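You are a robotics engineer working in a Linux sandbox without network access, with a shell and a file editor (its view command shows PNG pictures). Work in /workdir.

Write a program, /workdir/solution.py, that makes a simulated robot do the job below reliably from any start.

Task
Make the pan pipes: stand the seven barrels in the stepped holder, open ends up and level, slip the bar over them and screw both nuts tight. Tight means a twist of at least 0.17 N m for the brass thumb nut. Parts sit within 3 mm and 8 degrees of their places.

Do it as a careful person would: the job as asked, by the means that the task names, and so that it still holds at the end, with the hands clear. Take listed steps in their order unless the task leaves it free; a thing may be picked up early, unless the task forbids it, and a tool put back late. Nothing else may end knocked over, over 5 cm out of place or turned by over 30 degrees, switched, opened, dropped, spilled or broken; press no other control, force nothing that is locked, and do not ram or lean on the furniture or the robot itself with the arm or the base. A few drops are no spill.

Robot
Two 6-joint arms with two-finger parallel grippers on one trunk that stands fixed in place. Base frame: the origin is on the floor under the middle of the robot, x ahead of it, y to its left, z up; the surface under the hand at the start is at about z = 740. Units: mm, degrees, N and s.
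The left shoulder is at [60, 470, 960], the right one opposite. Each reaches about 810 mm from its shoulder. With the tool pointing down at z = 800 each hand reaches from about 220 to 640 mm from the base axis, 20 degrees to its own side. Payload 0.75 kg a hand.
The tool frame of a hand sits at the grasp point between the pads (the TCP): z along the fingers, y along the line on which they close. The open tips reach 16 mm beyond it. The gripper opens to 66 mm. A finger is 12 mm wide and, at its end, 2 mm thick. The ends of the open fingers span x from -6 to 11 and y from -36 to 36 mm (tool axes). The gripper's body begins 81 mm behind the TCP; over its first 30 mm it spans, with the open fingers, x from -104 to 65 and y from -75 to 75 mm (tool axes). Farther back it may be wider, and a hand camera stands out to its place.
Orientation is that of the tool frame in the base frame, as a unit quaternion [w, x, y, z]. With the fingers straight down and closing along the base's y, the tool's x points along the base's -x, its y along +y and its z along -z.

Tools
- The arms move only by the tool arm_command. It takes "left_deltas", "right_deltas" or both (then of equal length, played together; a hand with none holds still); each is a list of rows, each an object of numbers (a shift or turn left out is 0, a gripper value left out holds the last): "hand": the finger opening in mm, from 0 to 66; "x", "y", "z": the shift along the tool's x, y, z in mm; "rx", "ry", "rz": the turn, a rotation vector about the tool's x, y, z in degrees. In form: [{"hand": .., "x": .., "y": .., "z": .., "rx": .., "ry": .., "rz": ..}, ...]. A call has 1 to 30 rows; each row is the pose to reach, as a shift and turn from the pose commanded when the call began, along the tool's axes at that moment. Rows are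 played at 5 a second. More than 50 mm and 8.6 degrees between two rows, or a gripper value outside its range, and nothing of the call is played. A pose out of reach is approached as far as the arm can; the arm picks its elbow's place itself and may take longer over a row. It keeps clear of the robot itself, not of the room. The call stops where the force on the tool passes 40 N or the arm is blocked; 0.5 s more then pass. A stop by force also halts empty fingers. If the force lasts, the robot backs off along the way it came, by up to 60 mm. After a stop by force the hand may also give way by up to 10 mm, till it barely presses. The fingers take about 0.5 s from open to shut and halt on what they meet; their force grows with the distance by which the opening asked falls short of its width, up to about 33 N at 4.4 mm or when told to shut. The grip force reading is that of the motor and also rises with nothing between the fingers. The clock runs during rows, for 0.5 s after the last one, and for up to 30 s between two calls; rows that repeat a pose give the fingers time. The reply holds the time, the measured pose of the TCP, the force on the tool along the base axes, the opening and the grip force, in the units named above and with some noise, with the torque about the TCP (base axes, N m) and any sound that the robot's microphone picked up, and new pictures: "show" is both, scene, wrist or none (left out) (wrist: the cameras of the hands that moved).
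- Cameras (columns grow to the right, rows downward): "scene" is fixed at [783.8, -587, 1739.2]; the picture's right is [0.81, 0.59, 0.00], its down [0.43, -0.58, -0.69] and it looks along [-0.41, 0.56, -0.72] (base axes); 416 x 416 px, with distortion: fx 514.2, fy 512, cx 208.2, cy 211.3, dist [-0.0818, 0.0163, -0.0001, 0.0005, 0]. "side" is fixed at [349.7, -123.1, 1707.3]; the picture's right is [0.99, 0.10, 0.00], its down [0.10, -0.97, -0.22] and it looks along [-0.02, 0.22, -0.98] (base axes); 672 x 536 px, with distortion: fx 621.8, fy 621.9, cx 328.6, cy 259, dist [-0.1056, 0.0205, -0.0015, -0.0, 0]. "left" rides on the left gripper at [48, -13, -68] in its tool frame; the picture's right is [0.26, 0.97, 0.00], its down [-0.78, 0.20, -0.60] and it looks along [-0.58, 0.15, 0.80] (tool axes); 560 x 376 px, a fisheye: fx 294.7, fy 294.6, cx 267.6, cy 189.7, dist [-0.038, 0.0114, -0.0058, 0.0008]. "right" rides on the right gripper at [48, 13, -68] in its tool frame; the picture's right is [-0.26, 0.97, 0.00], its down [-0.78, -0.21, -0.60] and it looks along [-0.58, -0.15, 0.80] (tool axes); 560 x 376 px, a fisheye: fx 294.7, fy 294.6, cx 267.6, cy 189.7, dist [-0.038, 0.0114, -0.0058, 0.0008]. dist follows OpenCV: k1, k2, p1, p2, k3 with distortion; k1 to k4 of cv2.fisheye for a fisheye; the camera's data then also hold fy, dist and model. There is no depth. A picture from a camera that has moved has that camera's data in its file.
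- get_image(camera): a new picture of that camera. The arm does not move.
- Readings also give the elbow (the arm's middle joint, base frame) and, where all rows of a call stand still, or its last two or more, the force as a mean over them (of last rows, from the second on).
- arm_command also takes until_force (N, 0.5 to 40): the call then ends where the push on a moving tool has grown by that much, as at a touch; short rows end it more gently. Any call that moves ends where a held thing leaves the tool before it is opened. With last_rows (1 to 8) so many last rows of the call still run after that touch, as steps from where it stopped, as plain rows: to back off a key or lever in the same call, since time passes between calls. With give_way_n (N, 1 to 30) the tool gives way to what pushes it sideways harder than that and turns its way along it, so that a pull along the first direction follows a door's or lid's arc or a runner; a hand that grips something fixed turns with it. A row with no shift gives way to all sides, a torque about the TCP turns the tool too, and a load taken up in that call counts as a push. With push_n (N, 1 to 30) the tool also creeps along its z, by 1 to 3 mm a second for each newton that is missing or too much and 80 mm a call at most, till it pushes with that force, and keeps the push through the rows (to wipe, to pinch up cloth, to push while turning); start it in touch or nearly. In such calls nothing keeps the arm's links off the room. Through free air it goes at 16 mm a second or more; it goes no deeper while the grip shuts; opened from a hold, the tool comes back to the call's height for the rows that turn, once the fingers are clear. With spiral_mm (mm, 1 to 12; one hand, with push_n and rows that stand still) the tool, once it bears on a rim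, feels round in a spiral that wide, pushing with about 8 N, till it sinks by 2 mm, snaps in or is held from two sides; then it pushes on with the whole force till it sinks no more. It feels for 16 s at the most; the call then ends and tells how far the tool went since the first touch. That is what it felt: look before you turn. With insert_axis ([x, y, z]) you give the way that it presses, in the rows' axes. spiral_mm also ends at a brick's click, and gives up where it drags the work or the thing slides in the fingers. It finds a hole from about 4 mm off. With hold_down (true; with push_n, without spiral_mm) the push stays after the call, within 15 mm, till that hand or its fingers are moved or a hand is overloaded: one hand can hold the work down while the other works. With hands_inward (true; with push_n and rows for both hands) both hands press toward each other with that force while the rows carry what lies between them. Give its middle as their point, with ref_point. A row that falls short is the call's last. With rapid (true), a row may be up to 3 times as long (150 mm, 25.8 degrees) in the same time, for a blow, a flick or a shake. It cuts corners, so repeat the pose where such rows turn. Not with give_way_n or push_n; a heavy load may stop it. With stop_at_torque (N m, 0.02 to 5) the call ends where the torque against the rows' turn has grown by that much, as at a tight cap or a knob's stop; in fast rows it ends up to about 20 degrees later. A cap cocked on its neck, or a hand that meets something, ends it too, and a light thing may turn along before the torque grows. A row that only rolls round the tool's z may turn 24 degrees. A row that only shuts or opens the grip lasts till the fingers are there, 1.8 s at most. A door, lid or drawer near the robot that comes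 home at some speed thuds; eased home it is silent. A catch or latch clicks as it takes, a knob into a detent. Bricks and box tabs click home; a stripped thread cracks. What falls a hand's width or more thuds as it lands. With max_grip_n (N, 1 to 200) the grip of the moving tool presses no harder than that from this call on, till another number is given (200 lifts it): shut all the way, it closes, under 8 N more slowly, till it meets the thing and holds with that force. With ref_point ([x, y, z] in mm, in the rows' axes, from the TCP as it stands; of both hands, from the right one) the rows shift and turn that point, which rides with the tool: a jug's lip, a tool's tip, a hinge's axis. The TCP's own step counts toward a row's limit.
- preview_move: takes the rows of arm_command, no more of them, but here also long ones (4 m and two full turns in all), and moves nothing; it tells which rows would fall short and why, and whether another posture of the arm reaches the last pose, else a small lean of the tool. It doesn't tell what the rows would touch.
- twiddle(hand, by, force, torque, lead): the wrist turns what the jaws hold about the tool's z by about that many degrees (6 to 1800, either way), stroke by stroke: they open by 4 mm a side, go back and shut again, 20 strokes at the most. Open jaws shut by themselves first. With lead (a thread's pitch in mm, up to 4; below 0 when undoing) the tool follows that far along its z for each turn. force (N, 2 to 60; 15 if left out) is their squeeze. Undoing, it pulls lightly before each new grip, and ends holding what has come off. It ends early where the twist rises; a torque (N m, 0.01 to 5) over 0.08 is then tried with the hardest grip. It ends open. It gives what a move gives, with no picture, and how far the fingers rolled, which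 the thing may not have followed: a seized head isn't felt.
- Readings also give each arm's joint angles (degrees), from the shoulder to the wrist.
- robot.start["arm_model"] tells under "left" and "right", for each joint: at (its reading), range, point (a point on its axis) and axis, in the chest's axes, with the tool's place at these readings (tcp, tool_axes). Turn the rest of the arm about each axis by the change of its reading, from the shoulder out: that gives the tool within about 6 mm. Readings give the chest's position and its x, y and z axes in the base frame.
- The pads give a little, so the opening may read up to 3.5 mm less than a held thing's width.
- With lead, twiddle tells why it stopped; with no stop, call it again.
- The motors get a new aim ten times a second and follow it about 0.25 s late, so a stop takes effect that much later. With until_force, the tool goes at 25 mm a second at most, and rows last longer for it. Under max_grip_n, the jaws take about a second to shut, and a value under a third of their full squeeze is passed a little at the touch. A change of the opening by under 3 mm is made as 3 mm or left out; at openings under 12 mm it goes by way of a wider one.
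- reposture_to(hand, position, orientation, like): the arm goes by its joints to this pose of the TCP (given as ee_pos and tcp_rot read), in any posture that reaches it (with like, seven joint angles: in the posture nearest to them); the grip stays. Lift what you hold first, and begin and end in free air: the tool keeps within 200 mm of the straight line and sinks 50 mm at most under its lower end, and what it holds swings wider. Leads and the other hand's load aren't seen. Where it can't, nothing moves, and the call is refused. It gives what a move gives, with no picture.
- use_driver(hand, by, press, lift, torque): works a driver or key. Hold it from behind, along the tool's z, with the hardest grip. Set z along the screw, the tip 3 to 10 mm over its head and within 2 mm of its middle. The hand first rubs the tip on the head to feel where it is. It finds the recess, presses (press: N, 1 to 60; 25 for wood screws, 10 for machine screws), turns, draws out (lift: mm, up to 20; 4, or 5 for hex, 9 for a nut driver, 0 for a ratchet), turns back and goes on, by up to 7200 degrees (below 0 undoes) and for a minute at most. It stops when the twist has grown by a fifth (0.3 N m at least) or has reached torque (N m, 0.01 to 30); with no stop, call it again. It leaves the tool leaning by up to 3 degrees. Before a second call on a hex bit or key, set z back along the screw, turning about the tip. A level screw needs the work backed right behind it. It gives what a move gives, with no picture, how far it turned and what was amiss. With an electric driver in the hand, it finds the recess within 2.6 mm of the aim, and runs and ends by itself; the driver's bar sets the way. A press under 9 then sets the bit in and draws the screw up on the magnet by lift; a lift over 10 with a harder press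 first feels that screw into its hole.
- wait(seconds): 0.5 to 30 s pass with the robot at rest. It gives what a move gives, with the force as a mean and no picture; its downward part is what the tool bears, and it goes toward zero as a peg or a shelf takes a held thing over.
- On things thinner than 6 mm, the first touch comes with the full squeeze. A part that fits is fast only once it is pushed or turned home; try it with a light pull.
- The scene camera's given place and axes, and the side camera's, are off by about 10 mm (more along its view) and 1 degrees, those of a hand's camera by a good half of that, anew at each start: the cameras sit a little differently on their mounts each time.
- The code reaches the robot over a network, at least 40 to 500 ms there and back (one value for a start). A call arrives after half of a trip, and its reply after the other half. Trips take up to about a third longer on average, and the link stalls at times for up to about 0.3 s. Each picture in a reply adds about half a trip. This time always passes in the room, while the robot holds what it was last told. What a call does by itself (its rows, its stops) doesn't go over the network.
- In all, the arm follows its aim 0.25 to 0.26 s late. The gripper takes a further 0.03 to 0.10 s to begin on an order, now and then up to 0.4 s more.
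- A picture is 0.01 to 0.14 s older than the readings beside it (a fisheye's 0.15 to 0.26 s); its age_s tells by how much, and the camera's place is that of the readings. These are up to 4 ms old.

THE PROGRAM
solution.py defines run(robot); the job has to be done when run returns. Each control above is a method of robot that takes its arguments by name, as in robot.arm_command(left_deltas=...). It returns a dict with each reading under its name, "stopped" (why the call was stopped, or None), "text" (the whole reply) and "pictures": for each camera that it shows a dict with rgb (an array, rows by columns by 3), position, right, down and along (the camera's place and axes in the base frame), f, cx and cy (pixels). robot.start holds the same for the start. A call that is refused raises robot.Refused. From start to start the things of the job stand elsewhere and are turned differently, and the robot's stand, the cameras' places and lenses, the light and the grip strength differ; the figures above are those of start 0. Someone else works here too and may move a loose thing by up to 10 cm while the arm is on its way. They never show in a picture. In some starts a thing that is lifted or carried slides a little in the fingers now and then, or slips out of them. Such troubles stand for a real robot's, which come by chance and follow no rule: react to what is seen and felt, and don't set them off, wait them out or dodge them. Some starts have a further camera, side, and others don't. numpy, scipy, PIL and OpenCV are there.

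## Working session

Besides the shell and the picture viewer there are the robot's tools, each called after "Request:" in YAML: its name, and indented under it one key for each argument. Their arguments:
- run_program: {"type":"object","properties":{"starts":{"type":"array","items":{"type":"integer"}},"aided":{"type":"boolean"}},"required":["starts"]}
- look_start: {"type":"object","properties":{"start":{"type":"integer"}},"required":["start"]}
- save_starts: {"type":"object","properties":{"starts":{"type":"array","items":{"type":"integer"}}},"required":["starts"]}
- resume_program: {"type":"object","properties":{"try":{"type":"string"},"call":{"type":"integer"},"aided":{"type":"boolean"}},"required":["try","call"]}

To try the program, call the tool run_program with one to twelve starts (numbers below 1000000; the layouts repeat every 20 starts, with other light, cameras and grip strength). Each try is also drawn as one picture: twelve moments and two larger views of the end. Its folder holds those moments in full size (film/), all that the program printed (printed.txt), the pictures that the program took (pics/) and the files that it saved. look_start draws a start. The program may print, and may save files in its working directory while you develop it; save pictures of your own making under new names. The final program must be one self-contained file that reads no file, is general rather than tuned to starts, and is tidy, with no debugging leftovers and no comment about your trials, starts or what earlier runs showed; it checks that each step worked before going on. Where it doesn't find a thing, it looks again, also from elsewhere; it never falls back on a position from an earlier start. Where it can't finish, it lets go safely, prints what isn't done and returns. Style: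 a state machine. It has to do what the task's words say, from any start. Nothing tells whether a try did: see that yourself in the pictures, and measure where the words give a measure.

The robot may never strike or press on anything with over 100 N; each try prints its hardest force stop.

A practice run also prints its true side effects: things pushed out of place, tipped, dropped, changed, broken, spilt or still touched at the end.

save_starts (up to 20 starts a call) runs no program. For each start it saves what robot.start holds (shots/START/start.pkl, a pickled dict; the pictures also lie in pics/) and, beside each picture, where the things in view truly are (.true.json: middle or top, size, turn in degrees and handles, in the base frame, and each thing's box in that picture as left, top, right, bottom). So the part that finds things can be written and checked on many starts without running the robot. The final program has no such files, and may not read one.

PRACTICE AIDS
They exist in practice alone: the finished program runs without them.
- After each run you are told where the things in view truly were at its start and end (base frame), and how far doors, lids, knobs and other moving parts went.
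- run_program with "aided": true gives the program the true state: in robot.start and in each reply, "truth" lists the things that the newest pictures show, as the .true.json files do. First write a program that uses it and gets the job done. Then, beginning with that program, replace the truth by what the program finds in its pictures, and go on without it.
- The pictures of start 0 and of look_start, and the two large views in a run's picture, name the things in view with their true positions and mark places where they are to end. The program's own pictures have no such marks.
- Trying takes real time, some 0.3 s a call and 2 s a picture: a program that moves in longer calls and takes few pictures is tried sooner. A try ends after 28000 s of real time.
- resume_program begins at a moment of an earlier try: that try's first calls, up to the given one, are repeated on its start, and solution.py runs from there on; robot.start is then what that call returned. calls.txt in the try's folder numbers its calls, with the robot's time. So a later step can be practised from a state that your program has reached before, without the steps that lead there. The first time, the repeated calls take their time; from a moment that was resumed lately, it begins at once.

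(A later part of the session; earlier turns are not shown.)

```bash
cd /workdir; python3 -c "
import pickle, json, glob
for s in range(20):
    d=pickle.load(open(f'shots/{s}/start.pkl','rb'))
    th={}
    for f in sorted(glob.glob(f'shots/{s}/pics/*.true.json')):
        for t in json.load(open(f))['things']:
            th[(t['name'],tuple(t['centre']))]=t
    print('== start',s, list(d['pictures']), d['left_ee_pos'], d['right_ee_pos'], d['chest position'])
    for (n,c),t in sorted(th.items()):
        print('   ',n.ljust(26),t['centre'],t['size'],t['yaw'],t['tilt'],t['foot_top_z'], {k:v for k,v in t.items() if k not in ('name','centre','size','yaw','tilt','foot_top_z','box')} or '')
"
```

```text
== start 0 ['scene', 'right', 'left', 'side'] [332.2, 255.6, 1113.1] [347.6, -52.1, 991.6] [-0.1, -0.1, 959.9]
    blue felt pen barrel       [338.0, 225.0, 788.0] [12.0, 12.0, 73.0] -90.0 0 [751.0, 824.0] 
    brass thumb nut            [305.0, -178.0, 753.0] [24.0, 24.0, 14.0] 2.0 90 [738.0, 767.0] 
    brass thumb nut            [492.0, 296.0, 758.0] [24.0, 24.0, 14.0] 108.0 0 [751.0, 765.0] 
    green felt pen barrel      [458.0, 315.0, 792.0] [12.0, 12.0, 82.0] -90.0 0 [751.0, 833.0] 
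    orange felt pen barrel     [398.0, -95.0, 800.0] [12.0, 12.0, 98.0] -90.0 0 [751.0, 849.0] 
    pan pipes kit board        [398.0, 95.0, 758.0] [520.0, 220.0, 36.0] -90.0 0 [740.0, 776.0] 
    pink felt pen barrel       [458.0, -125.0, 780.0] [12.0, 12.0, 58.0] -90.0 0 [751.0, 809.0] 
    purple felt pen barrel     [398.0, 285.0, 784.0] [12.0, 12.0, 65.0] -90.0 0 [751.0, 816.0] 
    red felt pen barrel        [458.0, 255.0, 806.0] [12.0, 12.0, 110.0] -90.0 0 [751.0, 861.0] 
    slotted brown bar          [348.0, 75.0, 763.0] [200.0, 28.0, 8.0] -90.0 0 [759.0, 767.0] 
    stepped pipe holder        [443.0, 95.0, 806.0] [200.0, 26.0, 111.0] -90.0 0 [751.0, 862.0] 
    yellow felt pen barrel     [458.0, -65.0, 794.0] [12.0, 12.0, 87.0] -90.0 0 [751.0, 838.0] 
== start 1 ['scene', 'right', 'left', 'side'] [391.0, 231.7, 1025.2] [343.3, -75.5, 991.3] [-0.1, -0.0, 960.0]
    blue felt pen barrel       [338.0, 175.0, 788.0] [12.0, 12.0, 73.0] -90.0 0 [751.0, 824.0] 
    brass thumb nut            [342.0, -214.0, 758.0] [24.0, 24.0, 14.0] -142.0 0 [751.0, 765.0] 
    brass thumb nut            [497.0, 234.0, 758.0] [24.0, 24.0, 14.0] -176.0 0 [751.0, 765.0] 
    green felt pen barrel      [458.0, 265.0, 792.0] [12.0, 12.0, 82.0] -90.0 0 [751.0, 833.0] 
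    orange felt pen barrel     [398.0, -145.0, 800.0] [12.0, 12.0, 98.0] -90.0 0 [751.0, 849.0] 
    pan pipes kit board        [398.0, 45.0, 758.0] [520.0, 220.0, 36.0] -90.0 0 [740.0, 776.0] 
    pink felt pen barrel       [458.0, -175.0, 780.0] [12.0, 12.0, 58.0] -90.0 0 [751.0, 809.0] 
    purple felt pen barrel     [398.0, 235.0, 784.0] [12.0, 12.0, 65.0] -90.0 0 [751.0, 816.0] 
    red felt pen barrel        [458.0, 205.0, 806.0] [12.0, 12.0, 110.0] -90.0 0 [751.0, 861.0] 
    slotted brown bar          [348.0, 25.0, 763.0] [200.0, 28.0, 8.0] -90.0 0 [759.0, 767.0] 
    stepped pipe holder        [443.0, 45.0, 806.0] [200.0, 26.0, 111.0] -90.0 0 [751.0, 862.0] 
    yellow felt pen barrel     [458.0, -115.0, 794.0] [12.0, 12.0, 87.0] -90.0 0 [751.0, 838.0] 
== start 2 ['scene', 'right', 'left', 'side'] [314.3, 162.7, 1077.8] [337.2, -101.9, 1034.1] [-0.1, 0.1, 960.1]
    blue felt pen barrel       [388.0, 175.0, 788.0] [12.0, 12.0, 73.0] -90.0 0 [751.0, 824.0] 
    brass thumb nut            [409.0, 233.0, 758.0] [24.0, 24.0, 14.0] 81.0 0 [751.0, 765.0] 
    brass thumb nut            [502.0, -275.0, 747.0] [24.0, 24.0, 14.0] 123.0 0 [740.0, 754.0] 
    green felt pen barrel      [508.0, 265.0, 792.0] [12.0, 12.0, 82.0] -90.0 0 [751.0, 833.0] 
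    orange felt pen barrel     [448.0, -145.0, 800.0] [12.0, 12.0, 98.0] -90.0 0 [751.0, 849.0] 
    pan pipes kit board        [448.0, 45.0, 758.0] [520.0, 220.0, 36.0] -90.0 0 [740.0, 776.0] 
    pink felt pen barrel       [508.0, -175.0, 780.0] [12.0, 12.0, 58.0] -90.0 0 [751.0, 809.0] 
    purple felt pen barrel     [448.0, 235.0, 784.0] [12.0, 12.0, 65.0] -90.0 0 [751.0, 816.0] 
    red felt pen barrel        [508.0, 205.0, 806.0] [12.0, 12.0, 110.0] -90.0 0 [751.0, 861.0] 
    slotted brown bar          [398.0, 25.0, 763.0] [200.0, 28.0, 8.0] -90.0 0 [759.0, 767.0] 
    stepped pipe holder        [493.0, 45.0, 806.0] [200.0, 26.0, 111.0] -90.0 0 [751.0, 862.0] 
    yellow felt pen barrel     [508.0, -115.0, 794.0] [12.0, 12.0, 87.0] -90.0 0 [751.0, 838.0] 
== start 3 ['scene', 'right', 'left', 'side'] [387.3, 230.9, 1025.9] [333.3, -114.4, 1014.0] [0.0, -0.2, 959.9]
    blue felt pen barrel       [288.0, 175.0, 788.0] [12.0, 12.0, 73.0] -90.0 0 [751.0, 824.0] 
    brass thumb nut            [285.0, -249.0, 747.0] [24.0, 24.0, 14.0] 85.0 0 [740.0, 754.0] 
    brass thumb nut            [300.0, 236.0, 758.0] [24.0, 24.0, 14.0] -54.0 0 [751.0, 765.0] 
    green felt pen barrel      [408.0, 265.0, 792.0] [12.0, 12.0, 82.0] -90.0 0 [751.0, 833.0] 
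    orange felt pen barrel     [348.0, -145.0, 800.0] [12.0, 12.0, 98.0] -90.0 0 [751.0, 849.0] 
    pan pipes kit board        [348.0, 45.0, 758.0] [520.0, 220.0, 36.0] -90.0 0 [740.0, 776.0] 
    pink felt pen barrel       [408.0, -175.0, 780.0] [12.0, 12.0, 58.0] -90.0 0 [751.0, 809.0] 
    purple felt pen barrel     [348.0, 235.0, 784.0] [12.0, 12.0, 65.0] -90.0 0 [751.0, 816.0] 
    red felt pen barrel        [408.0, 205.0, 806.0] [12.0, 12.0, 110.0] -90.0 0 [751.0, 861.0] 
    slotted brown bar          [298.0, 25.0, 763.0] [200.0, 28.0, 8.0] -90.0 0 [759.0, 767.0] 
    stepped pipe holder        [393.0, 45.0, 806.0] [200.0, 26.0, 111.0] -90.0 0 [751.0, 862.0] 
    yellow felt pen barrel     [408.0, -115.0, 794.0] [12.0, 12.0, 87.0] -90.0 0 [751.0, 838.0] 
== start 4 ['scene', 'right', 'left', 'side'] [313.9, 277.4, 1102.7] [350.4, -30.5, 991.1] [0.0, 0.1, 959.9]
    blue felt pen barrel       [338.0, 275.0, 788.0] [12.0, 12.0, 73.0] -90.0 0 [751.0, 824.0] 
    brass thumb nut            [328.0, 345.0, 758.0] [24.0, 24.0, 14.0] 90.0 0 [751.0, 765.0] 
    brass thumb nut            [378.0, -152.0, 747.0] [24.0, 24.0, 14.0] -64.0 0 [740.0, 754.0] 
    green felt pen barrel      [458.0, 365.0, 792.0] [12.0, 12.0, 82.0] -90.0 0 [751.0, 833.0] 
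    orange felt pen barrel     [398.0, -45.0, 800.0] [12.0, 12.0, 98.0] -90.0 0 [751.0, 849.0] 
    pan pipes kit board        [398.0, 145.0, 758.0] [520.0, 220.0, 36.0] -90.0 0 [740.0, 776.0] 
    pink felt pen barrel       [458.0, -75.0, 780.0] [12.0, 12.0, 58.0] -90.0 0 [751.0, 809.0] 
    purple felt pen barrel     [398.0, 335.0, 784.0] [12.0, 12.0, 65.0] -90.0 0 [751.0, 816.0] 
    red felt pen barrel        [458.0, 305.0, 806.0] [12.0, 12.0, 110.0] -90.0 0 [751.0, 861.0] 
    slotted brown bar          [348.0, 125.0, 763.0] [200.0, 28.0, 8.0] -90.0 0 [759.0, 767.0] 
    stepped pipe holder        [443.0, 145.0, 806.0] [200.0, 26.0, 111.0] -90.0 0 [751.0, 862.0] 
    yellow felt pen barrel     [458.0, -15.0, 794.0] [12.0, 12.0, 87.0] -90.0 0 [751.0, 838.0] 
== start 5 ['scene', 'right', 'left', 'side'] [366.7, 200.9, 1021.2] [285.3, -39.6, 1064.7] [0.1, 0.2, 960.1]
    blue felt pen barrel       [288.0, 175.0, 788.0] [12.0, 12.0, 73.0] -90.0 0 [751.0, 824.0] 
    brass thumb nut            [291.0, 245.0, 758.0] [24.0, 24.0, 14.0] -12.0 0 [751.0, 765.0] 
    brass thumb nut            [308.0, -203.0, 758.0] [24.0, 24.0, 14.0] 36.0 0 [751.0, 765.0] 
    green felt pen barrel      [408.0, 265.0, 792.0] [12.0, 12.0, 82.0] -90.0 0 [751.0, 833.0] 
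    orange felt pen barrel     [348.0, -145.0, 800.0] [12.0, 12.0, 98.0] -90.0 0 [751.0, 849.0] 
    pan pipes kit board        [348.0, 45.0, 758.0] [520.0, 220.0, 36.0] -90.0 0 [740.0, 776.0] 
    pink felt pen barrel       [408.0, -175.0, 780.0] [12.0, 12.0, 58.0] -90.0 0 [751.0, 809.0] 
    purple felt pen barrel     [348.0, 235.0, 784.0] [12.0, 12.0, 65.0] -90.0 0 [751.0, 816.0] 
    red felt pen barrel        [408.0, 205.0, 806.0] [12.0, 12.0, 110.0] -90.0 0 [751.0, 861.0] 
    slotted brown bar          [298.0, 25.0, 763.0] [200.0, 28.0, 8.0] -90.0 0 [759.0, 767.0] 
    stepped pipe holder        [393.0, 45.0, 806.0] [200.0, 26.0, 111.0] -90.0 0 [751.0, 862.0] 
    yellow felt pen barrel     [408.0, -115.0, 794.0] [12.0, 12.0, 87.0] -90.0 0 [751.0, 838.0] 
== start 6 ['scene', 'right', 'left', 'side'] [343.0, 239.2, 1087.6] [332.2, -116.9, 993.0] [-0.1, -0.0, 960.1]
    blue felt pen barrel       [338.0, 175.0, 788.0] [12.0, 12.0, 73.0] -90.0 0 [751.0, 824.0] 
    brass thumb nut            [308.0, 241.0, 758.0] [24.0, 24.0, 14.0] -19.0 0 [751.0, 765.0] 
    brass thumb nut            [492.0, -214.0, 758.0] [24.0, 24.0, 14.0] -123.0 0 [751.0, 765.0] 
    green felt pen barrel      [458.0, 265.0, 792.0] [12.0, 12.0, 82.0] -90.0 0 [751.0, 833.0] 
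    orange felt pen barrel     [398.0, -145.0, 800.0] [12.0, 12.0, 98.0] -90.0 0 [751.0, 849.0] 
    pan pipes kit board        [398.0, 45.0, 758.0] [520.0, 220.0, 36.0] -90.0 0 [740.0, 776.0] 
    pink felt pen barrel       [458.0, -175.0, 780.0] [12.0, 12.0, 58.0] -90.0 0 [751.0, 809.0] 
    purple felt pen barrel     [398.0, 235.0, 784.0] [12.0, 12.0, 65.0] -90.0 0 [751.0, 816.0] 
    red felt pen barrel        [458.0, 205.0, 806.0] [12.0, 12.0, 110.0] -90.0 0 [751.0, 861.0] 
    slotted brown bar          [348.0, 25.0, 763.0] [200.0, 28.0, 8.0] -90.0 0 [759.0, 767.0] 
    stepped pipe holder        [443.0, 45.0, 806.0] [200.0, 26.0, 111.0] -90.0 0 [751.0, 862.0] 
    yellow felt pen barrel     [458.0, -115.0, 794.0] [12.0, 12.0, 87.0] -90.0 0 [751.0, 838.0] 
== start 7 ['scene', 'right', 'left', 'side'] [309.0, 173.8, 1088.3] [279.4, -72.7, 1066.1] [0.1, -0.1, 959.9]
    blue felt pen barrel       [288.0, 175.0, 788.0] [12.0, 12.0, 73.0] -90.0 0 [751.0, 824.0] 
    brass thumb nut            [278.0, 245.0, 758.0] [24.0, 24.0, 14.0] 90.0 0 [751.0, 765.0] 
    brass thumb nut            [448.0, -211.0, 758.0] [24.0, 24.0, 14.0] 171.0 0 [751.0, 765.0] 
    green felt pen barrel      [408.0, 265.0, 792.0] [12.0, 12.0, 82.0] -90.0 0 [751.0, 833.0] 
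    orange felt pen barrel     [348.0, -145.0, 800.0] [12.0, 12.0, 98.0] -90.0 0 [751.0, 849.0] 
    pan pipes kit board        [348.0, 45.0, 758.0] [520.0, 220.0, 36.0] -90.0 0 [740.0, 776.0] 
    pink felt pen barrel       [408.0, -175.0, 780.0] [12.0, 12.0, 58.0] -90.0 0 [751.0, 809.0] 
    purple felt pen barrel     [348.0, 235.0, 784.0] [12.0, 12.0, 65.0] -90.0 0 [751.0, 816.0] 
    red felt pen barrel        [408.0, 205.0, 806.0] [12.0, 12.0, 110.0] -90.0 0 [751.0, 861.0] 
    slotted brown bar          [298.0, 25.0, 763.0] [200.0, 28.0, 8.0] -90.0 0 [759.0, 767.0] 
    stepped pipe holder        [393.0, 45.0, 806.0] [200.0, 26.0, 111.0] -90.0 0 [751.0, 862.0] 
    yellow felt pen barrel     [408.0, -115.0, 794.0] [12.0, 12.0, 87.0] -90.0 0 [751.0, 838.0] 
== start 8 ['scene', 'right', 'left', 'side'] [402.4, 400.8, 1075.4] [287.5, 2.6, 991.0] [0.2, 0.2, 960.1]
    blue felt pen barrel       [338.0, 275.0, 788.0] [12.0, 12.0, 73.0] -90.0 0 [751.0, 824.0] 
    brass thumb nut            [322.0, 325.0, 758.0] [24.0, 24.0, 14.0] -87.0 0 [751.0, 765.0] 
    brass thumb nut            [363.0, -84.0, 758.0] [24.0, 24.0, 14.0] -2.0 0 [751.0, 765.0] 
    green felt pen barrel      [458.0, 365.0, 792.0] [12.0, 12.0, 82.0] -90.0 0 [751.0, 833.0] 
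    orange felt pen barrel     [398.0, -45.0, 800.0] [12.0, 12.0, 98.0] -90.0 0 [751.0, 849.0] 
    pan pipes kit board        [398.0, 145.0, 758.0] [520.0, 220.0, 36.0] -90.0 0 [740.0, 776.0] 
    pink felt pen barrel       [458.0, -75.0, 780.0] [12.0, 12.0, 58.0] -90.0 0 [751.0, 809.0] 
    purple felt pen barrel     [398.0, 335.0, 784.0] [12.0, 12.0, 65.0] -90.0 0 [751.0, 816.0] 
    red felt pen barrel        [458.0, 305.0, 806.0] [12.0, 12.0, 110.0] -90.0 0 [751.0, 861.0] 
    slotted brown bar          [348.0, 125.0, 763.0] [200.0, 28.0, 8.0] -90.0 0 [759.0, 767.0] 
    stepped pipe holder        [443.0, 145.0, 806.0] [200.0, 26.0, 111.0] -90.0 0 [751.0, 862.0] 
    yellow felt pen barrel     [458.0, -15.0, 794.0] [12.0, 12.0, 87.0] -90.0 0 [751.0, 838.0] 
== start 9 ['scene', 'right', 'left', 'side'] [363.7, 285.6, 1079.5] [344.6, -72.4, 992.2] [-0.0, 0.1, 960.0]
    blue felt pen barrel       [338.0, 225.0, 788.0] [12.0, 12.0, 73.0] -90.0 0 [751.0, 824.0] 
    brass thumb nut            [290.0, 248.0, 758.0] [24.0, 24.0, 14.0] -175.0 0 [751.0, 765.0] 
    brass thumb nut            [321.0, -154.0, 758.0] [24.0, 24.0, 14.0] -110.0 0 [751.0, 765.0] 
    green felt pen barrel      [458.0, 315.0, 792.0] [12.0, 12.0, 82.0] -90.0 0 [751.0, 833.0] 
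    orange felt pen barrel     [398.0, -95.0, 800.0] [12.0, 12.0, 98.0] -90.0 0 [751.0, 849.0] 
    pan pipes kit board        [398.0, 95.0, 758.0] [520.0, 220.0, 36.0] -90.0 0 [740.0, 776.0] 
    pink felt pen barrel       [458.0, -125.0, 780.0] [12.0, 12.0, 58.0] -90.0 0 [751.0, 809.0] 
    purple felt pen barrel     [398.0, 285.0, 784.0] [12.0, 12.0, 65.0] -90.0 0 [751.0, 816.0] 
    red felt pen barrel        [458.0, 255.0, 806.0] [12.0, 12.0, 110.0] -90.0 0 [751.0, 861.0] 
    slotted brown bar          [348.0, 75.0, 763.0] [200.0, 28.0, 8.0] -90.0 0 [759.0, 767.0] 
    stepped pipe holder        [443.0, 95.0, 806.0] [200.0, 26.0, 111.0] -90.0 0 [751.0, 862.0] 
    yellow felt pen barrel     [458.0, -65.0, 794.0] [12.0, 12.0, 87.0] -90.0 0 [751.0, 838.0] 
== start 10 ['scene', 'right', 'left', 'side'] [324.0, 320.5, 1016.0] [287.0, -8.1, 1031.4] [-0.1, 0.2, 960.0]
    blue felt pen barrel       [288.0, 225.0, 788.0] [12.0, 12.0, 73.0] -90.0 0 [751.0, 824.0] 
    brass thumb nut            [270.0, 288.0, 758.0] [24.0, 24.0, 14.0] 119.0 0 [751.0, 765.0] 
    brass thumb nut            [497.0, -123.0, 747.0] [24.0, 24.0, 14.0] -67.0 0 [740.0, 754.0] 
    green felt pen barrel      [408.0, 315.0, 792.0] [12.0, 12.0, 82.0] -90.0 0 [751.0, 833.0] 
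    orange felt pen barrel     [348.0, -95.0, 800.0] [12.0, 12.0, 98.0] -90.0 0 [751.0, 849.0] 
    pan pipes kit board        [348.0, 95.0, 758.0] [520.0, 220.0, 36.0] -90.0 0 [740.0, 776.0] 
    pink felt pen barrel       [408.0, -125.0, 780.0] [12.0, 12.0, 58.0] -90.0 0 [751.0, 809.0] 
    purple felt pen barrel     [348.0, 285.0, 784.0] [12.0, 12.0, 65.0] -90.0 0 [751.0, 816.0] 
    red felt pen barrel        [408.0, 255.0, 806.0] [12.0, 12.0, 110.0] -90.0 0 [751.0, 861.0] 
    slotted brown bar          [298.0, 75.0, 763.0] [200.0, 28.0, 8.0] -90.0 0 [759.0, 767.0] 
    stepped pipe holder        [393.0, 95.0, 806.0] [200.0, 26.0, 111.0] -90.0 0 [751.0, 862.0] 
    yellow felt pen barrel     [408.0, -65.0, 794.0] [12.0, 12.0, 87.0] -90.0 0 [751.0, 838.0] 
== start 11 ['scene', 'right', 'left', 'side'] [387.3, 339.2, 1018.2] [348.1, -49.4, 1011.5] [-0.0, 0.2, 960.0]
    blue felt pen barrel       [338.0, 225.0, 788.0] [12.0, 12.0, 73.0] -90.0 0 [751.0, 824.0] 
    brass thumb nut            [297.0, 251.0, 758.0] [24.0, 24.0, 14.0] -24.0 0 [751.0, 765.0] 
    brass thumb nut            [453.0, -175.0, 751.0] [24.0, 24.0, 14.0] 18.0 47 [734.0, 768.0] 
    green felt pen barrel      [458.0, 315.0, 792.0] [12.0, 12.0, 82.0] -90.0 0 [751.0, 833.0] 
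    orange felt pen barrel     [398.0, -95.0, 800.0] [12.0, 12.0, 98.0] -90.0 0 [751.0, 849.0] 
    pan pipes kit board        [398.0, 95.0, 758.0] [520.0, 220.0, 36.0] -90.0 0 [740.0, 776.0] 
    pink felt pen barrel       [458.0, -125.0, 780.0] [12.0, 12.0, 58.0] -90.0 0 [751.0, 809.0] 
    purple felt pen barrel     [398.0, 285.0, 784.0] [12.0, 12.0, 65.0] -90.0 0 [751.0, 816.0] 
    red felt pen barrel        [458.0, 255.0, 806.0] [12.0, 12.0, 110.0] -90.0 0 [751.0, 861.0] 
    slotted brown bar          [348.0, 75.0, 763.0] [200.0, 28.0, 8.0] -90.0 0 [759.0, 767.0] 
    stepped pipe holder        [443.0, 95.0, 806.0] [200.0, 26.0, 111.0] -90.0 0 [751.0, 862.0] 
    yellow felt pen barrel     [458.0, -65.0, 794.0] [12.0, 12.0, 87.0] -90.0 0 [751.0, 838.0] 
== start 12 ['scene', 'right', 'left', 'side'] [312.7, 165.8, 1055.1] [345.7, -65.8, 991.7] [-0.0, 0.1, 960.1]
    blue felt pen barrel       [388.0, 175.0, 788.0] [12.0, 12.0, 73.0] -90.0 0 [751.0, 824.0] 
    brass thumb nut            [358.0, -195.0, 758.0] [24.0, 24.0, 14.0] -13.0 0 [751.0, 765.0] 
    brass thumb nut            [378.0, 245.0, 758.0] [24.0, 24.0, 14.0] 90.0 0 [751.0, 765.0] 
    green felt pen barrel      [508.0, 265.0, 792.0] [12.0, 12.0, 82.0] -90.0 0 [751.0, 833.0] 
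    orange felt pen barrel     [448.0, -145.0, 800.0] [12.0, 12.0, 98.0] -90.0 0 [751.0, 849.0] 
    pan pipes kit board        [448.0, 45.0, 758.0] [520.0, 220.0, 36.0] -90.0 0 [740.0, 776.0] 
    pink felt pen barrel       [508.0, -175.0, 780.0] [12.0, 12.0, 58.0] -90.0 0 [751.0, 809.0] 
    purple felt pen barrel     [448.0, 235.0, 784.0] [12.0, 12.0, 65.0] -90.0 0 [751.0, 816.0] 
    red felt pen barrel        [508.0, 205.0, 806.0] [12.0, 12.0, 110.0] -90.0 0 [751.0, 861.0] 
    slotted brown bar          [398.0, 25.0, 763.0] [200.0, 28.0, 8.0] -90.0 0 [759.0, 767.0] 
    stepped pipe holder        [493.0, 45.0, 806.0] [200.0, 26.0, 111.0] -90.0 0 [751.0, 862.0] 
    yellow felt pen barrel     [508.0, -115.0, 794.0] [12.0, 12.0, 87.0] -90.0 0 [751.0, 838.0] 
== start 13 ['scene', 'right', 'left', 'side'] [320.9, 149.5, 1037.3] [345.3, -67.1, 1023.5] [-0.1, -0.1, 959.9]
    blue felt pen barrel       [338.0, 175.0, 788.0] [12.0, 12.0, 73.0] -90.0 0 [751.0, 824.0] 
    brass thumb nut            [424.0, -210.0, 758.0] [24.0, 24.0, 14.0] -88.0 0 [751.0, 765.0] 
    brass thumb nut            [499.0, 187.0, 758.0] [24.0, 24.0, 14.0] 94.0 0 [751.0, 765.0] 
    green felt pen barrel      [458.0, 265.0, 792.0] [12.0, 12.0, 82.0] -90.0 0 [751.0, 833.0] 
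    orange felt pen barrel     [398.0, -145.0, 800.0] [12.0, 12.0, 98.0] -90.0 0 [751.0, 849.0] 
    pan pipes kit board        [398.0, 45.0, 758.0] [520.0, 220.0, 36.0] -90.0 0 [740.0, 776.0] 
    pink felt pen barrel       [458.0, -175.0, 780.0] [12.0, 12.0, 58.0] -90.0 0 [751.0, 809.0] 
    purple felt pen barrel     [398.0, 235.0, 784.0] [12.0, 12.0, 65.0] -90.0 0 [751.0, 816.0] 
    red felt pen barrel        [458.0, 205.0, 806.0] [12.0, 12.0, 110.0] -90.0 0 [751.0, 861.0] 
    slotted brown bar          [348.0, 25.0, 763.0] [200.0, 28.0, 8.0] -90.0 0 [759.0, 767.0] 
    stepped pipe holder        [443.0, 45.0, 806.0] [200.0, 26.0, 111.0] -90.0 0 [751.0, 862.0] 
    yellow felt pen barrel     [458.0, -115.0, 794.0] [12.0, 12.0, 87.0] -90.0 0 [751.0, 838.0] 
== start 14 ['scene', 'right', 'left', 'side'] [348.9, 230.5, 1059.7] [342.4, -80.1, 991.8] [-0.1, 0.2, 960.0]
    blue felt pen barrel       [338.0, 175.0, 788.0] [12.0, 12.0, 73.0] -90.0 0 [751.0, 824.0] 
    brass thumb nut            [328.0, 245.0, 758.0] [24.0, 24.0, 14.0] 90.0 0 [751.0, 765.0] 
    brass thumb nut            [363.0, -211.0, 758.0] [24.0, 24.0, 14.0] 53.0 0 [751.0, 765.0] 
    green felt pen barrel      [458.0, 265.0, 792.0] [12.0, 12.0, 82.0] -90.0 0 [751.0, 833.0] 
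    orange felt pen barrel     [398.0, -145.0, 800.0] [12.0, 12.0, 98.0] -90.0 0 [751.0, 849.0] 
    pan pipes kit board        [398.0, 45.0, 758.0] [520.0, 220.0, 36.0] -90.0 0 [740.0, 776.0] 
    pink felt pen barrel       [458.0, -175.0, 780.0] [12.0, 12.0, 58.0] -90.0 0 [751.0, 809.0] 
    purple felt pen barrel     [398.0, 235.0, 784.0] [12.0, 12.0, 65.0] -90.0 0 [751.0, 816.0] 
    red felt pen barrel        [458.0, 205.0, 806.0] [12.0, 12.0, 110.0] -90.0 0 [751.0, 861.0] 
    slotted brown bar          [348.0, 25.0, 763.0] [200.0, 28.0, 8.0] -90.0 0 [759.0, 767.0] 
    stepped pipe holder        [443.0, 45.0, 806.0] [200.0, 26.0, 111.0] -90.0 0 [751.0, 862.0] 
    yellow felt pen barrel     [458.0, -115.0, 794.0] [12.0, 12.0, 87.0] -90.0 0 [751.0, 838.0] 
== start 15 ['scene', 'right', 'left', 'side'] [311.2, 168.1, 1065.8] [339.8, -91.2, 992.0] [0.1, -0.2, 960.0]
    blue felt pen barrel       [388.0, 175.0, 788.0] [12.0, 12.0, 73.0] -90.0 0 [751.0, 824.0] 
    brass thumb nut            [349.0, 187.0, 758.0] [24.0, 24.0, 14.0] 13.0 0 [751.0, 765.0] 
    brass thumb nut            [435.0, -183.0, 758.0] [24.0, 24.0, 14.0] 137.0 0 [751.0, 765.0] 
    green felt pen barrel      [508.0, 265.0, 792.0] [12.0, 12.0, 82.0] -90.0 0 [751.0, 833.0] 
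    orange felt pen barrel     [448.0, -145.0, 800.0] [12.0, 12.0, 98.0] -90.0 0 [751.0, 849.0] 
    pan pipes kit board        [448.0, 45.0, 758.0] [520.0, 220.0, 36.0] -90.0 0 [740.0, 776.0] 
    pink felt pen barrel       [508.0, -175.0, 780.0] [12.0, 12.0, 58.0] -90.0 0 [751.0, 809.0] 
    purple felt pen barrel     [448.0, 235.0, 784.0] [12.0, 12.0, 65.0] -90.0 0 [751.0, 816.0] 
    red felt pen barrel        [508.0, 205.0, 806.0] [12.0, 12.0, 110.0] -90.0 0 [751.0, 861.0] 
    slotted brown bar          [398.0, 25.0, 763.0] [200.0, 28.0, 8.0] -90.0 0 [759.0, 767.0] 
    stepped pipe holder        [493.0, 45.0, 806.0] [200.0, 26.0, 111.0] -90.0 0 [751.0, 862.0] 
    yellow felt pen barrel     [508.0, -115.0, 794.0] [12.0, 12.0, 87.0] -90.0 0 [751.0, 838.0] 
== start 16 ['scene', 'right', 'left', 'side'] [365.2, 356.3, 1065.5] [349.5, -40.3, 1027.0] [0.1, -0.0, 960.2]
    blue felt pen barrel       [288.0, 225.0, 788.0] [12.0, 12.0, 73.0] -90.0 0 [751.0, 824.0] 
    brass thumb nut            [277.0, -188.0, 747.0] [24.0, 24.0, 14.0] 63.0 0 [740.0, 754.0] 
    brass thumb nut            [286.0, 282.0, 758.0] [24.0, 24.0, 14.0] 50.0 0 [751.0, 765.0] 
    green felt pen barrel      [408.0, 315.0, 792.0] [12.0, 12.0, 82.0] -90.0 0 [751.0, 833.0] 
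    orange felt pen barrel     [348.0, -95.0, 800.0] [12.0, 12.0, 98.0] -90.0 0 [751.0, 849.0] 
    pan pipes kit board        [348.0, 95.0, 758.0] [520.0, 220.0, 36.0] -90.0 0 [740.0, 776.0] 
    pink felt pen barrel       [408.0, -125.0, 780.0] [12.0, 12.0, 58.0] -90.0 0 [751.0, 809.0] 
    purple felt pen barrel     [348.0, 285.0, 784.0] [12.0, 12.0, 65.0] -90.0 0 [751.0, 816.0] 
    red felt pen barrel        [408.0, 255.0, 806.0] [12.0, 12.0, 110.0] -90.0 0 [751.0, 861.0] 
    slotted brown bar          [298.0, 75.0, 763.0] [200.0, 28.0, 8.0] -90.0 0 [759.0, 767.0] 
    stepped pipe holder        [393.0, 95.0, 806.0] [200.0, 26.0, 111.0] -90.0 0 [751.0, 862.0] 
    yellow felt pen barrel     [408.0, -65.0, 794.0] [12.0, 12.0, 87.0] -90.0 0 [751.0, 838.0] 
== start 17 ['scene', 'right', 'left', 'side'] [351.8, 226.4, 1057.5] [331.6, -121.2, 1045.3] [0.2, 0.0, 960.0]
    blue felt pen barrel       [288.0, 175.0, 788.0] [12.0, 12.0, 73.0] -90.0 0 [751.0, 824.0] 
    brass thumb nut            [372.0, -185.0, 758.0] [24.0, 24.0, 14.0] -100.0 0 [751.0, 765.0] 
    brass thumb nut            [494.0, 188.0, 747.0] [24.0, 24.0, 14.0] -76.0 180 [740.0, 754.0] 
    green felt pen barrel      [408.0, 265.0, 792.0] [12.0, 12.0, 82.0] -90.0 0 [751.0, 833.0] 
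    orange felt pen barrel     [348.0, -145.0, 800.0] [12.0, 12.0, 98.0] -90.0 0 [751.0, 849.0] 
    pan pipes kit board        [348.0, 45.0, 758.0] [520.0, 220.0, 36.0] -90.0 0 [740.0, 776.0] 
    pink felt pen barrel       [408.0, -175.0, 780.0] [12.0, 12.0, 58.0] -90.0 0 [751.0, 809.0] 
    purple felt pen barrel     [348.0, 235.0, 784.0] [12.0, 12.0, 65.0] -90.0 0 [751.0, 816.0] 
    red felt pen barrel        [408.0, 205.0, 806.0] [12.0, 12.0, 110.0] -90.0 0 [751.0, 861.0] 
    slotted brown bar          [298.0, 25.0, 763.0] [200.0, 28.0, 8.0] -90.0 0 [759.0, 767.0] 
    stepped pipe holder        [393.0, 45.0, 806.0] [200.0, 26.0, 111.0] -90.0 0 [751.0, 862.0] 
    yellow felt pen barrel     [408.0, -115.0, 794.0] [12.0, 12.0, 87.0] -90.0 0 [751.0, 838.0] 
== start 18 ['scene', 'right', 'left', 'side'] [393.0, 333.1, 1069.8] [350.1, -30.1, 1027.6] [0.0, 0.0, 960.1]
    blue felt pen barrel       [288.0, 225.0, 788.0] [12.0, 12.0, 73.0] -90.0 0 [751.0, 824.0] 
    brass thumb nut            [278.0, 295.0, 758.0] [24.0, 24.0, 14.0] 90.0 0 [751.0, 765.0] 
    brass thumb nut            [386.0, -222.0, 747.0] [24.0, 24.0, 14.0] 83.0 0 [740.0, 754.0] 
    green felt pen barrel      [408.0, 315.0, 792.0] [12.0, 12.0, 82.0] -90.0 0 [751.0, 833.0] 
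    orange felt pen barrel     [348.0, -95.0, 800.0] [12.0, 12.0, 98.0] -90.0 0 [751.0, 849.0] 
    pan pipes kit board        [348.0, 95.0, 758.0] [520.0, 220.0, 36.0] -90.0 0 [740.0, 776.0] 
    pink felt pen barrel       [408.0, -125.0, 780.0] [12.0, 12.0, 58.0] -90.0 0 [751.0, 809.0] 
    purple felt pen barrel     [348.0, 285.0, 784.0] [12.0, 12.0, 65.0] -90.0 0 [751.0, 816.0] 
    red felt pen barrel        [408.0, 255.0, 806.0] [12.0, 12.0, 110.0] -90.0 0 [751.0, 861.0] 
    slotted brown bar          [298.0, 75.0, 763.0] [200.0, 28.0, 8.0] -90.0 0 [759.0, 767.0] 
    stepped pipe holder        [393.0, 95.0, 806.0] [200.0, 26.0, 111.0] -90.0 0 [751.0, 862.0] 
    yellow felt pen barrel     [408.0, -65.0, 794.0] [12.0, 12.0, 87.0] -90.0 0 [751.0, 838.0] 
== start 19 ['scene', 'right', 'left', 'side'] [315.3, 275.9, 1111.9] [287.0, -18.5, 1055.7] [-0.3, 0.0, 959.8]
    blue felt pen barrel       [338.0, 275.0, 788.0] [12.0, 12.0, 73.0] -90.0 0 [751.0, 824.0] 
    brass thumb nut            [328.0, 345.0, 758.0] [24.0, 24.0, 14.0] 90.0 0 [751.0, 765.0] 
    brass thumb nut            [437.0, -137.0, 747.0] [24.0, 24.0, 14.0] -165.0 0 [740.0, 754.0] 
    green felt pen barrel      [458.0, 365.0, 792.0] [12.0, 12.0, 82.0] -90.0 0 [751.0, 833.0] 
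    orange felt pen barrel     [398.0, -45.0, 800.0] [12.0, 12.0, 98.0] -90.0 0 [751.0, 849.0] 
    pan pipes kit board        [398.0, 145.0, 758.0] [520.0, 220.0, 36.0] -90.0 0 [740.0, 776.0] 
    pink felt pen barrel       [458.0, -75.0, 780.0] [12.0, 12.0, 58.0] -90.0 0 [751.0, 809.0] 
    purple felt pen barrel     [398.0, 335.0, 784.0] [12.0, 12.0, 65.0] -90.0 0 [751.0, 816.0] 
    red felt pen barrel        [458.0, 305.0, 806.0] [12.0, 12.0, 110.0] -90.0 0 [751.0, 861.0] 
    slotted brown bar          [348.0, 125.0, 763.0] [200.0, 28.0, 8.0] -90.0 0 [759.0, 767.0] 
    stepped pipe holder        [443.0, 145.0, 806.0] [200.0, 26.0, 111.0] -90.0 0 [751.0, 862.0] 
    yellow felt pen barrel     [458.0, -15.0, 794.0] [12.0, 12.0, 87.0] -90.0 0 [751.0, 838.0] 
```

```bash
cd /workdir; mkdir -p v; cat > up.py <<'E'
import sys, cv2, numpy as np
# usage: up.py out scale file[:x0,y0,x1,y1] ...
out=sys.argv[1]; s=float(sys.argv[2]); ims=[]
cols=None
for a in sys.argv[3:]:
    if a.startswith('c='): cols=int(a[2:]); continue
    f,*b=a.split(':'); im=cv2.imread(f)
    if b:
        x0,y0,x1,y1=map(int,b[0].split(',')); im=im[y0:y1,x0:x1]
    ims.append(cv2.resize(im,None,fx=s,fy=s,interpolation=cv2.INTER_CUBIC if s>=1 else cv2.INTER_AREA))
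cols=cols or len(ims)
h=max(i.shape[0] for i in ims); w=max(i.shape[1] for i in ims)
if cols>=len(ims):
    o=np.hstack([np.pad(i,((0,h-i.shape[0]),(0,2),(0,0))) for i in ims])
else:
    rows=(len(ims)+cols-1)//cols
    o=np.zeros((rows*(h+2),cols*(w+2),3),np.uint8)
    for k,i in enumerate(ims):
        r,c=divmod(k,cols); o[r*(h+2):r*(h+2)+i.shape[0],c*(w+2):c*(w+2)+i.shape[1]]=i
cv2.imwrite(out,o)
E
python3 up.py v/a.png 3.5 shots/0/pics/000_scene.png:120,170,350,380 shots/0/pics/000_side.png:280,95,470,330; python3 up.py v/b.png 2.5 shots/0/pics/000_right.png:100,0,560,220 shots/0/pics/000_left.png:0,0,460,220 c=1
```

```text
(no output)
```

View /workdir/v/a.png

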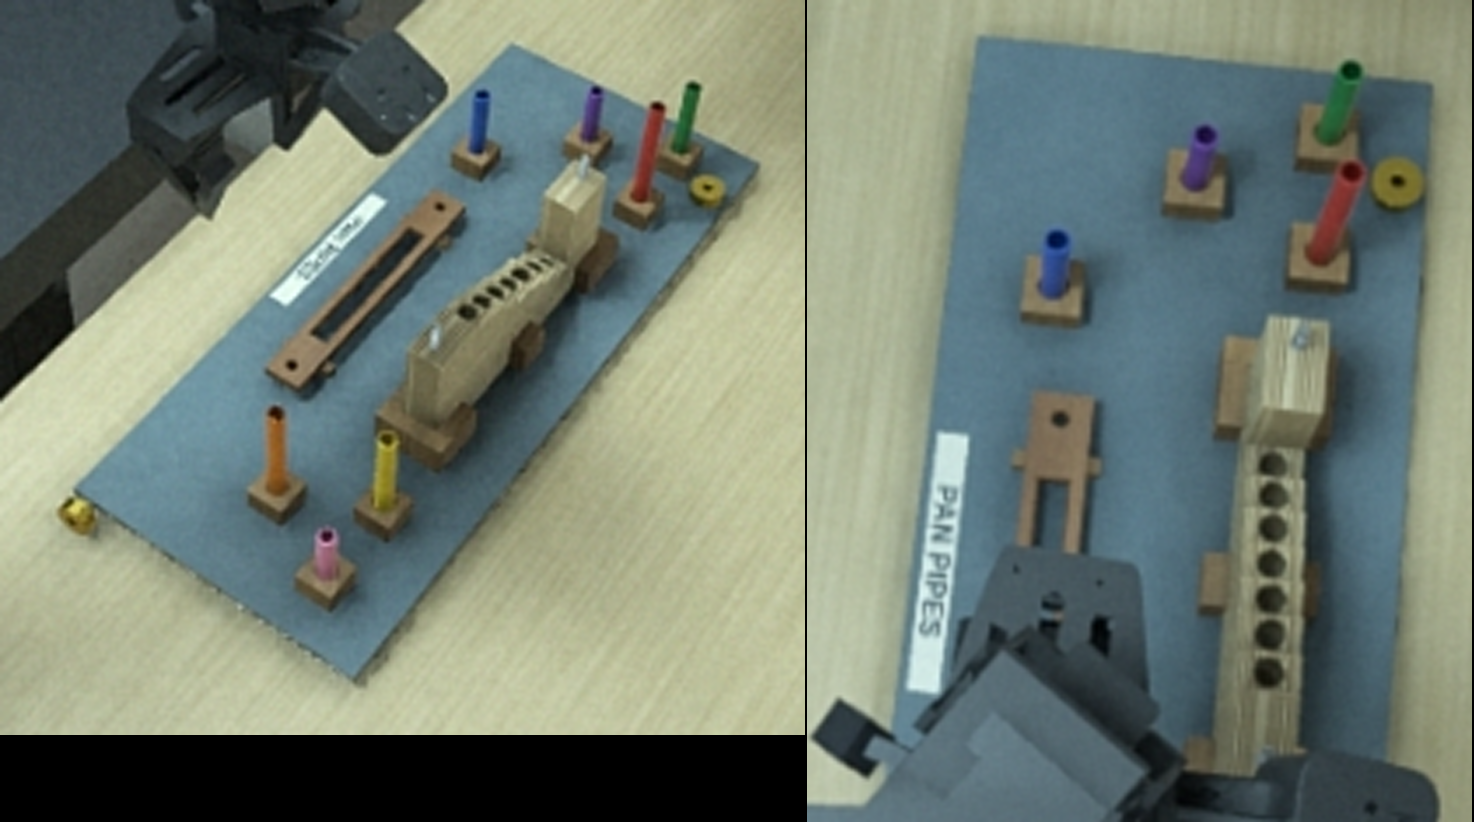

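View /workdir/v/b.png

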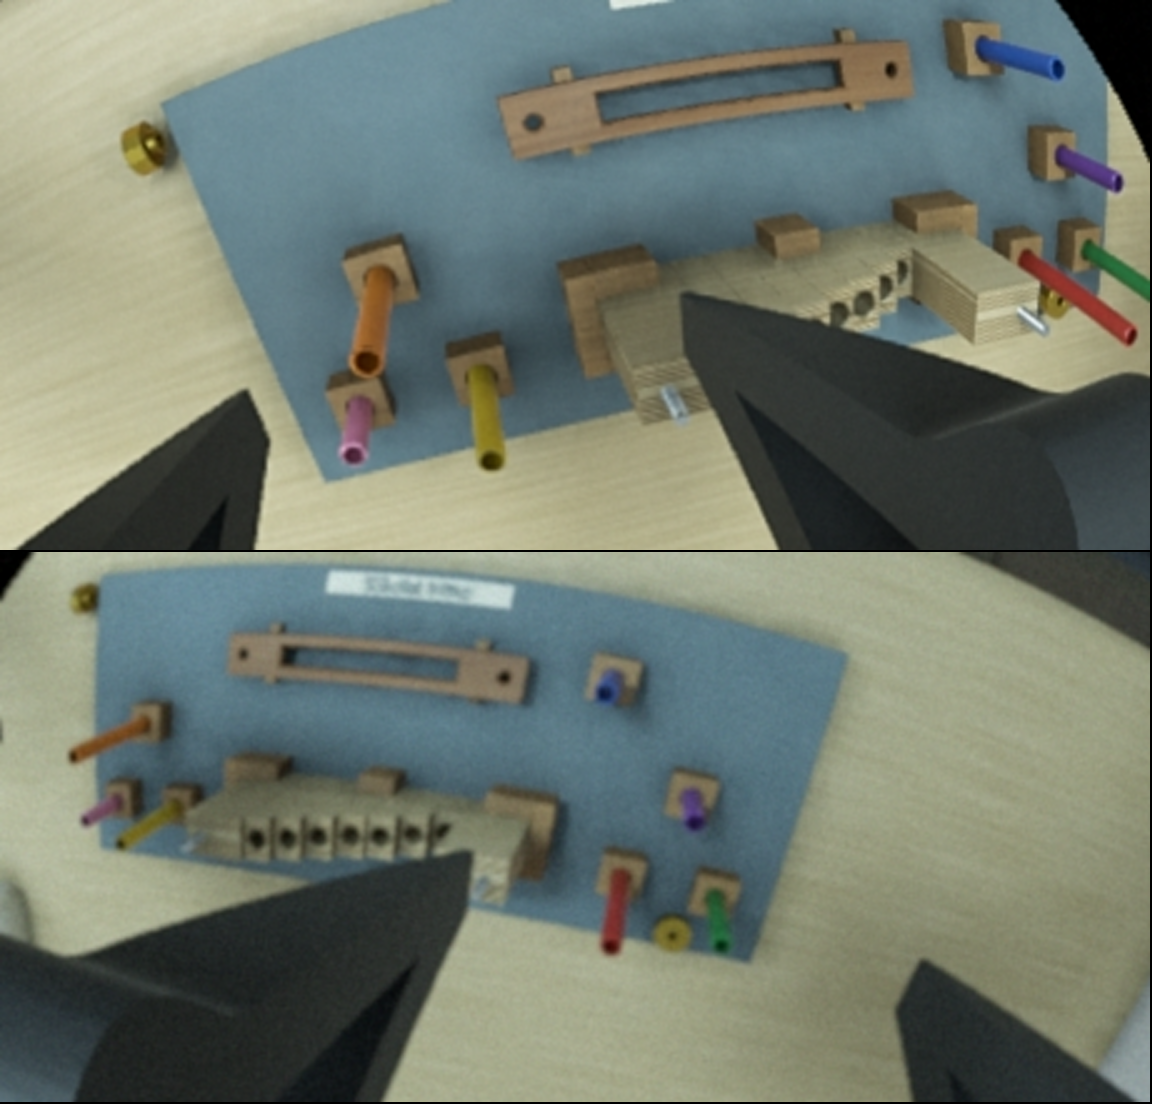

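```bash
cd /workdir; python3 up.py v/a.png 0.9 $(for s in $(seq 0 19); do echo shots/$s/pics/000_scene.png; done) c=5; python3 up.py v/b.png 0.55 $(for s in $(seq 0 19); do echo shots/$s/pics/000_side.png; done) c=5; for s in $(seq 0 19); do python3 -c "
import json
for c in ['scene','side']:
    d=json.load(open('shots/$s/pics/000_%s.json'%c)); print($s,c,d['position'],d['along'],d['f'],end=' | ')
d=json.load(open('shots/$s/pics/000_left.json'));print(d['f'],d['cx'],d['cy'],d['dist'])
"; done
```

```text
0 scene [783.8, -587.0, 1739.2] [-0.4072, 0.5575, -0.7234] 514.2 | 0 side [349.7, -123.1, 1707.3] [-0.023, 0.219, -0.9755] 621.8 | 294.7 267.6 189.7 [-0.038, 0.0114, -0.0058, 0.0008]
1 scene [-230.0, 428.5, 1351.5] [0.7111, -0.5061, -0.4881] 470.9 | 1 side [375.9, -23.6, 1725.0] [-0.038, 0.0605, -0.9974] 597.9 | 294.7 267.6 189.7 [-0.038, 0.0114, -0.0058, 0.0008]
2 scene [662.8, 486.3, 1510.4] [-0.3462, -0.5075, -0.789] 468.8 | 2 side [649.1, -262.1, 2044.8] [-0.2138, 0.2178, -0.9523] 668.5 | 294.7 267.6 189.7 [-0.038, 0.0114, -0.0058, 0.0008]
3 scene [-277.6, 445.4, 1341.7] [0.6941, -0.5173, -0.5007] 467.1 | 3 side [-177.2, -119.0, 1991.2] [0.4145, 0.1057, -0.9039] 668.5 | 294.7 267.6 189.7 [-0.038, 0.0114, -0.0058, 0.0008]
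4 scene [644.1, -373.3, 1451.3] [-0.413, 0.561, -0.7174] 424.6 | 4 side [477.5, 511.6, 1981.8] [-0.1523, -0.3369, -0.9291] 668.5 | 294.7 267.6 189.7 [-0.038, 0.0114, -0.0058, 0.0008]
5 scene [807.1, -159.6, 1415.2] [-0.6995, 0.2396, -0.6733] 421.9 | 5 side [391.6, -311.5, 2000.8] [-0.0822, 0.283, -0.9556] 668.5 | 294.7 267.6 189.7 [-0.038, 0.0114, -0.0058, 0.0008]
6 scene [748.8, -319.2, 1531.8] [-0.4809, 0.3746, -0.7927] 425.3 | 6 side [366.6, -380.1, 2036.2] [-0.0477, 0.3075, -0.9503] 668.5 | 294.7 267.6 189.7 [-0.038, 0.0114, -0.0058, 0.0008]
7 scene [798.8, -1.2, 1544.4] [-0.6296, 0.0311, -0.7763] 489.8 | 7 side [-34.1, 92.1, 1703.1] [0.3427, -0.1032, -0.9338] 668.5 | 294.7 267.6 189.7 [-0.038, 0.0114, -0.0058, 0.0008]
8 scene [727.9, -226.4, 1471.5] [-0.5223, 0.407, -0.7494] 378.4 | 8 side [247.2, 40.2, 2063.7] [0.1216, 0.0975, -0.9878] 668.5 | 294.7 267.6 189.7 [-0.038, 0.0114, -0.0058, 0.0008]
9 scene [749.4, -168.6, 1511.8] [-0.5518, 0.2906, -0.7817] 402.9 | 9 side [448.1, -181.0, 2028.2] [-0.0936, 0.2079, -0.9737] 668.5 | 294.7 267.6 189.7 [-0.038, 0.0114, -0.0058, 0.0008]
10 scene [-156.8, 379.9, 1530.1] [0.5414, -0.3914, -0.7441] 440.3 | 10 side [566.1, -278.2, 2000.7] [-0.2318, 0.2583, -0.9378] 668.5 | 294.7 267.6 189.7 [-0.038, 0.0114, -0.0058, 0.0008]
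11 scene [-220.9, 446.8, 1453.7] [0.6476, -0.4498, -0.6151] 474.4 | 11 side [470.8, 261.6, 1706.9] [-0.1731, -0.2339, -0.9567] 571.0 | 294.7 267.6 189.7 [-0.038, 0.0114, -0.0058, 0.0008]
12 scene [864.8, 340.8, 1393.3] [-0.6151, -0.4331, -0.6588] 467.1 | 12 side [455.4, -25.3, 1699.6] [-0.0808, 0.0369, -0.996] 496.9 | 294.7 267.6 189.7 [-0.038, 0.0114, -0.0058, 0.0008]
13 scene [735.3, -77.8, 1578.9] [-0.5397, 0.1389, -0.8304] 452.0 | 13 side [249.7, -213.6, 2044.4] [0.0367, 0.2158, -0.9757] 668.5 | 294.7 267.6 189.7 [-0.038, 0.0114, -0.0058, 0.0008]
14 scene [766.6, -260.0, 1470.7] [-0.5706, 0.3554, -0.7403] 417.9 | 14 side [342.7, -232.6, 2037.7] [-0.0142, 0.1984, -0.98] 668.5 | 294.7 267.6 189.7 [-0.038, 0.0114, -0.0058, 0.0008]
15 scene [915.4, -675.8, 1566.1] [-0.4919, 0.6134, -0.6178] 514.2 | 15 side [592.0, -118.0, 1645.9] [-0.3019, 0.1941, -0.9334] 586.0 | 294.7 267.6 189.7 [-0.038, 0.0114, -0.0058, 0.0008]
16 scene [-61.8, 452.8, 1562.1] [0.4178, -0.4565, -0.7855] 469.9 | 16 side [335.2, -218.2, 2029.8] [-0.0431, 0.2198, -0.9746] 668.5 | 294.7 267.6 189.7 [-0.038, 0.0114, -0.0058, 0.0008]
17 scene [623.4, -401.4, 1473.6] [-0.4351, 0.4989, -0.7495] 448.8 | 17 side [-26.4, 31.9, 1650.6] [0.3778, -0.0309, -0.9254] 648.2 | 294.7 267.6 189.7 [-0.038, 0.0114, -0.0058, 0.0008]
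18 scene [777.1, -228.8, 1482.1] [-0.5669, 0.3404, -0.7502] 392.2 | 18 side [-76.5, -41.5, 1693.6] [0.4542, 0.1172, -0.8832] 668.5 | 294.7 267.6 189.7 [-0.038, 0.0114, -0.0058, 0.0008]
19 scene [843.9, -102.9, 1469.2] [-0.6399, 0.245, -0.7283] 402.3 | 19 side [503.1, -100.0, 2049.3] [-0.1455, 0.1589, -0.9765] 668.5 | 294.7 267.6 189.7 [-0.038, 0.0114, -0.0058, 0.0008]
```

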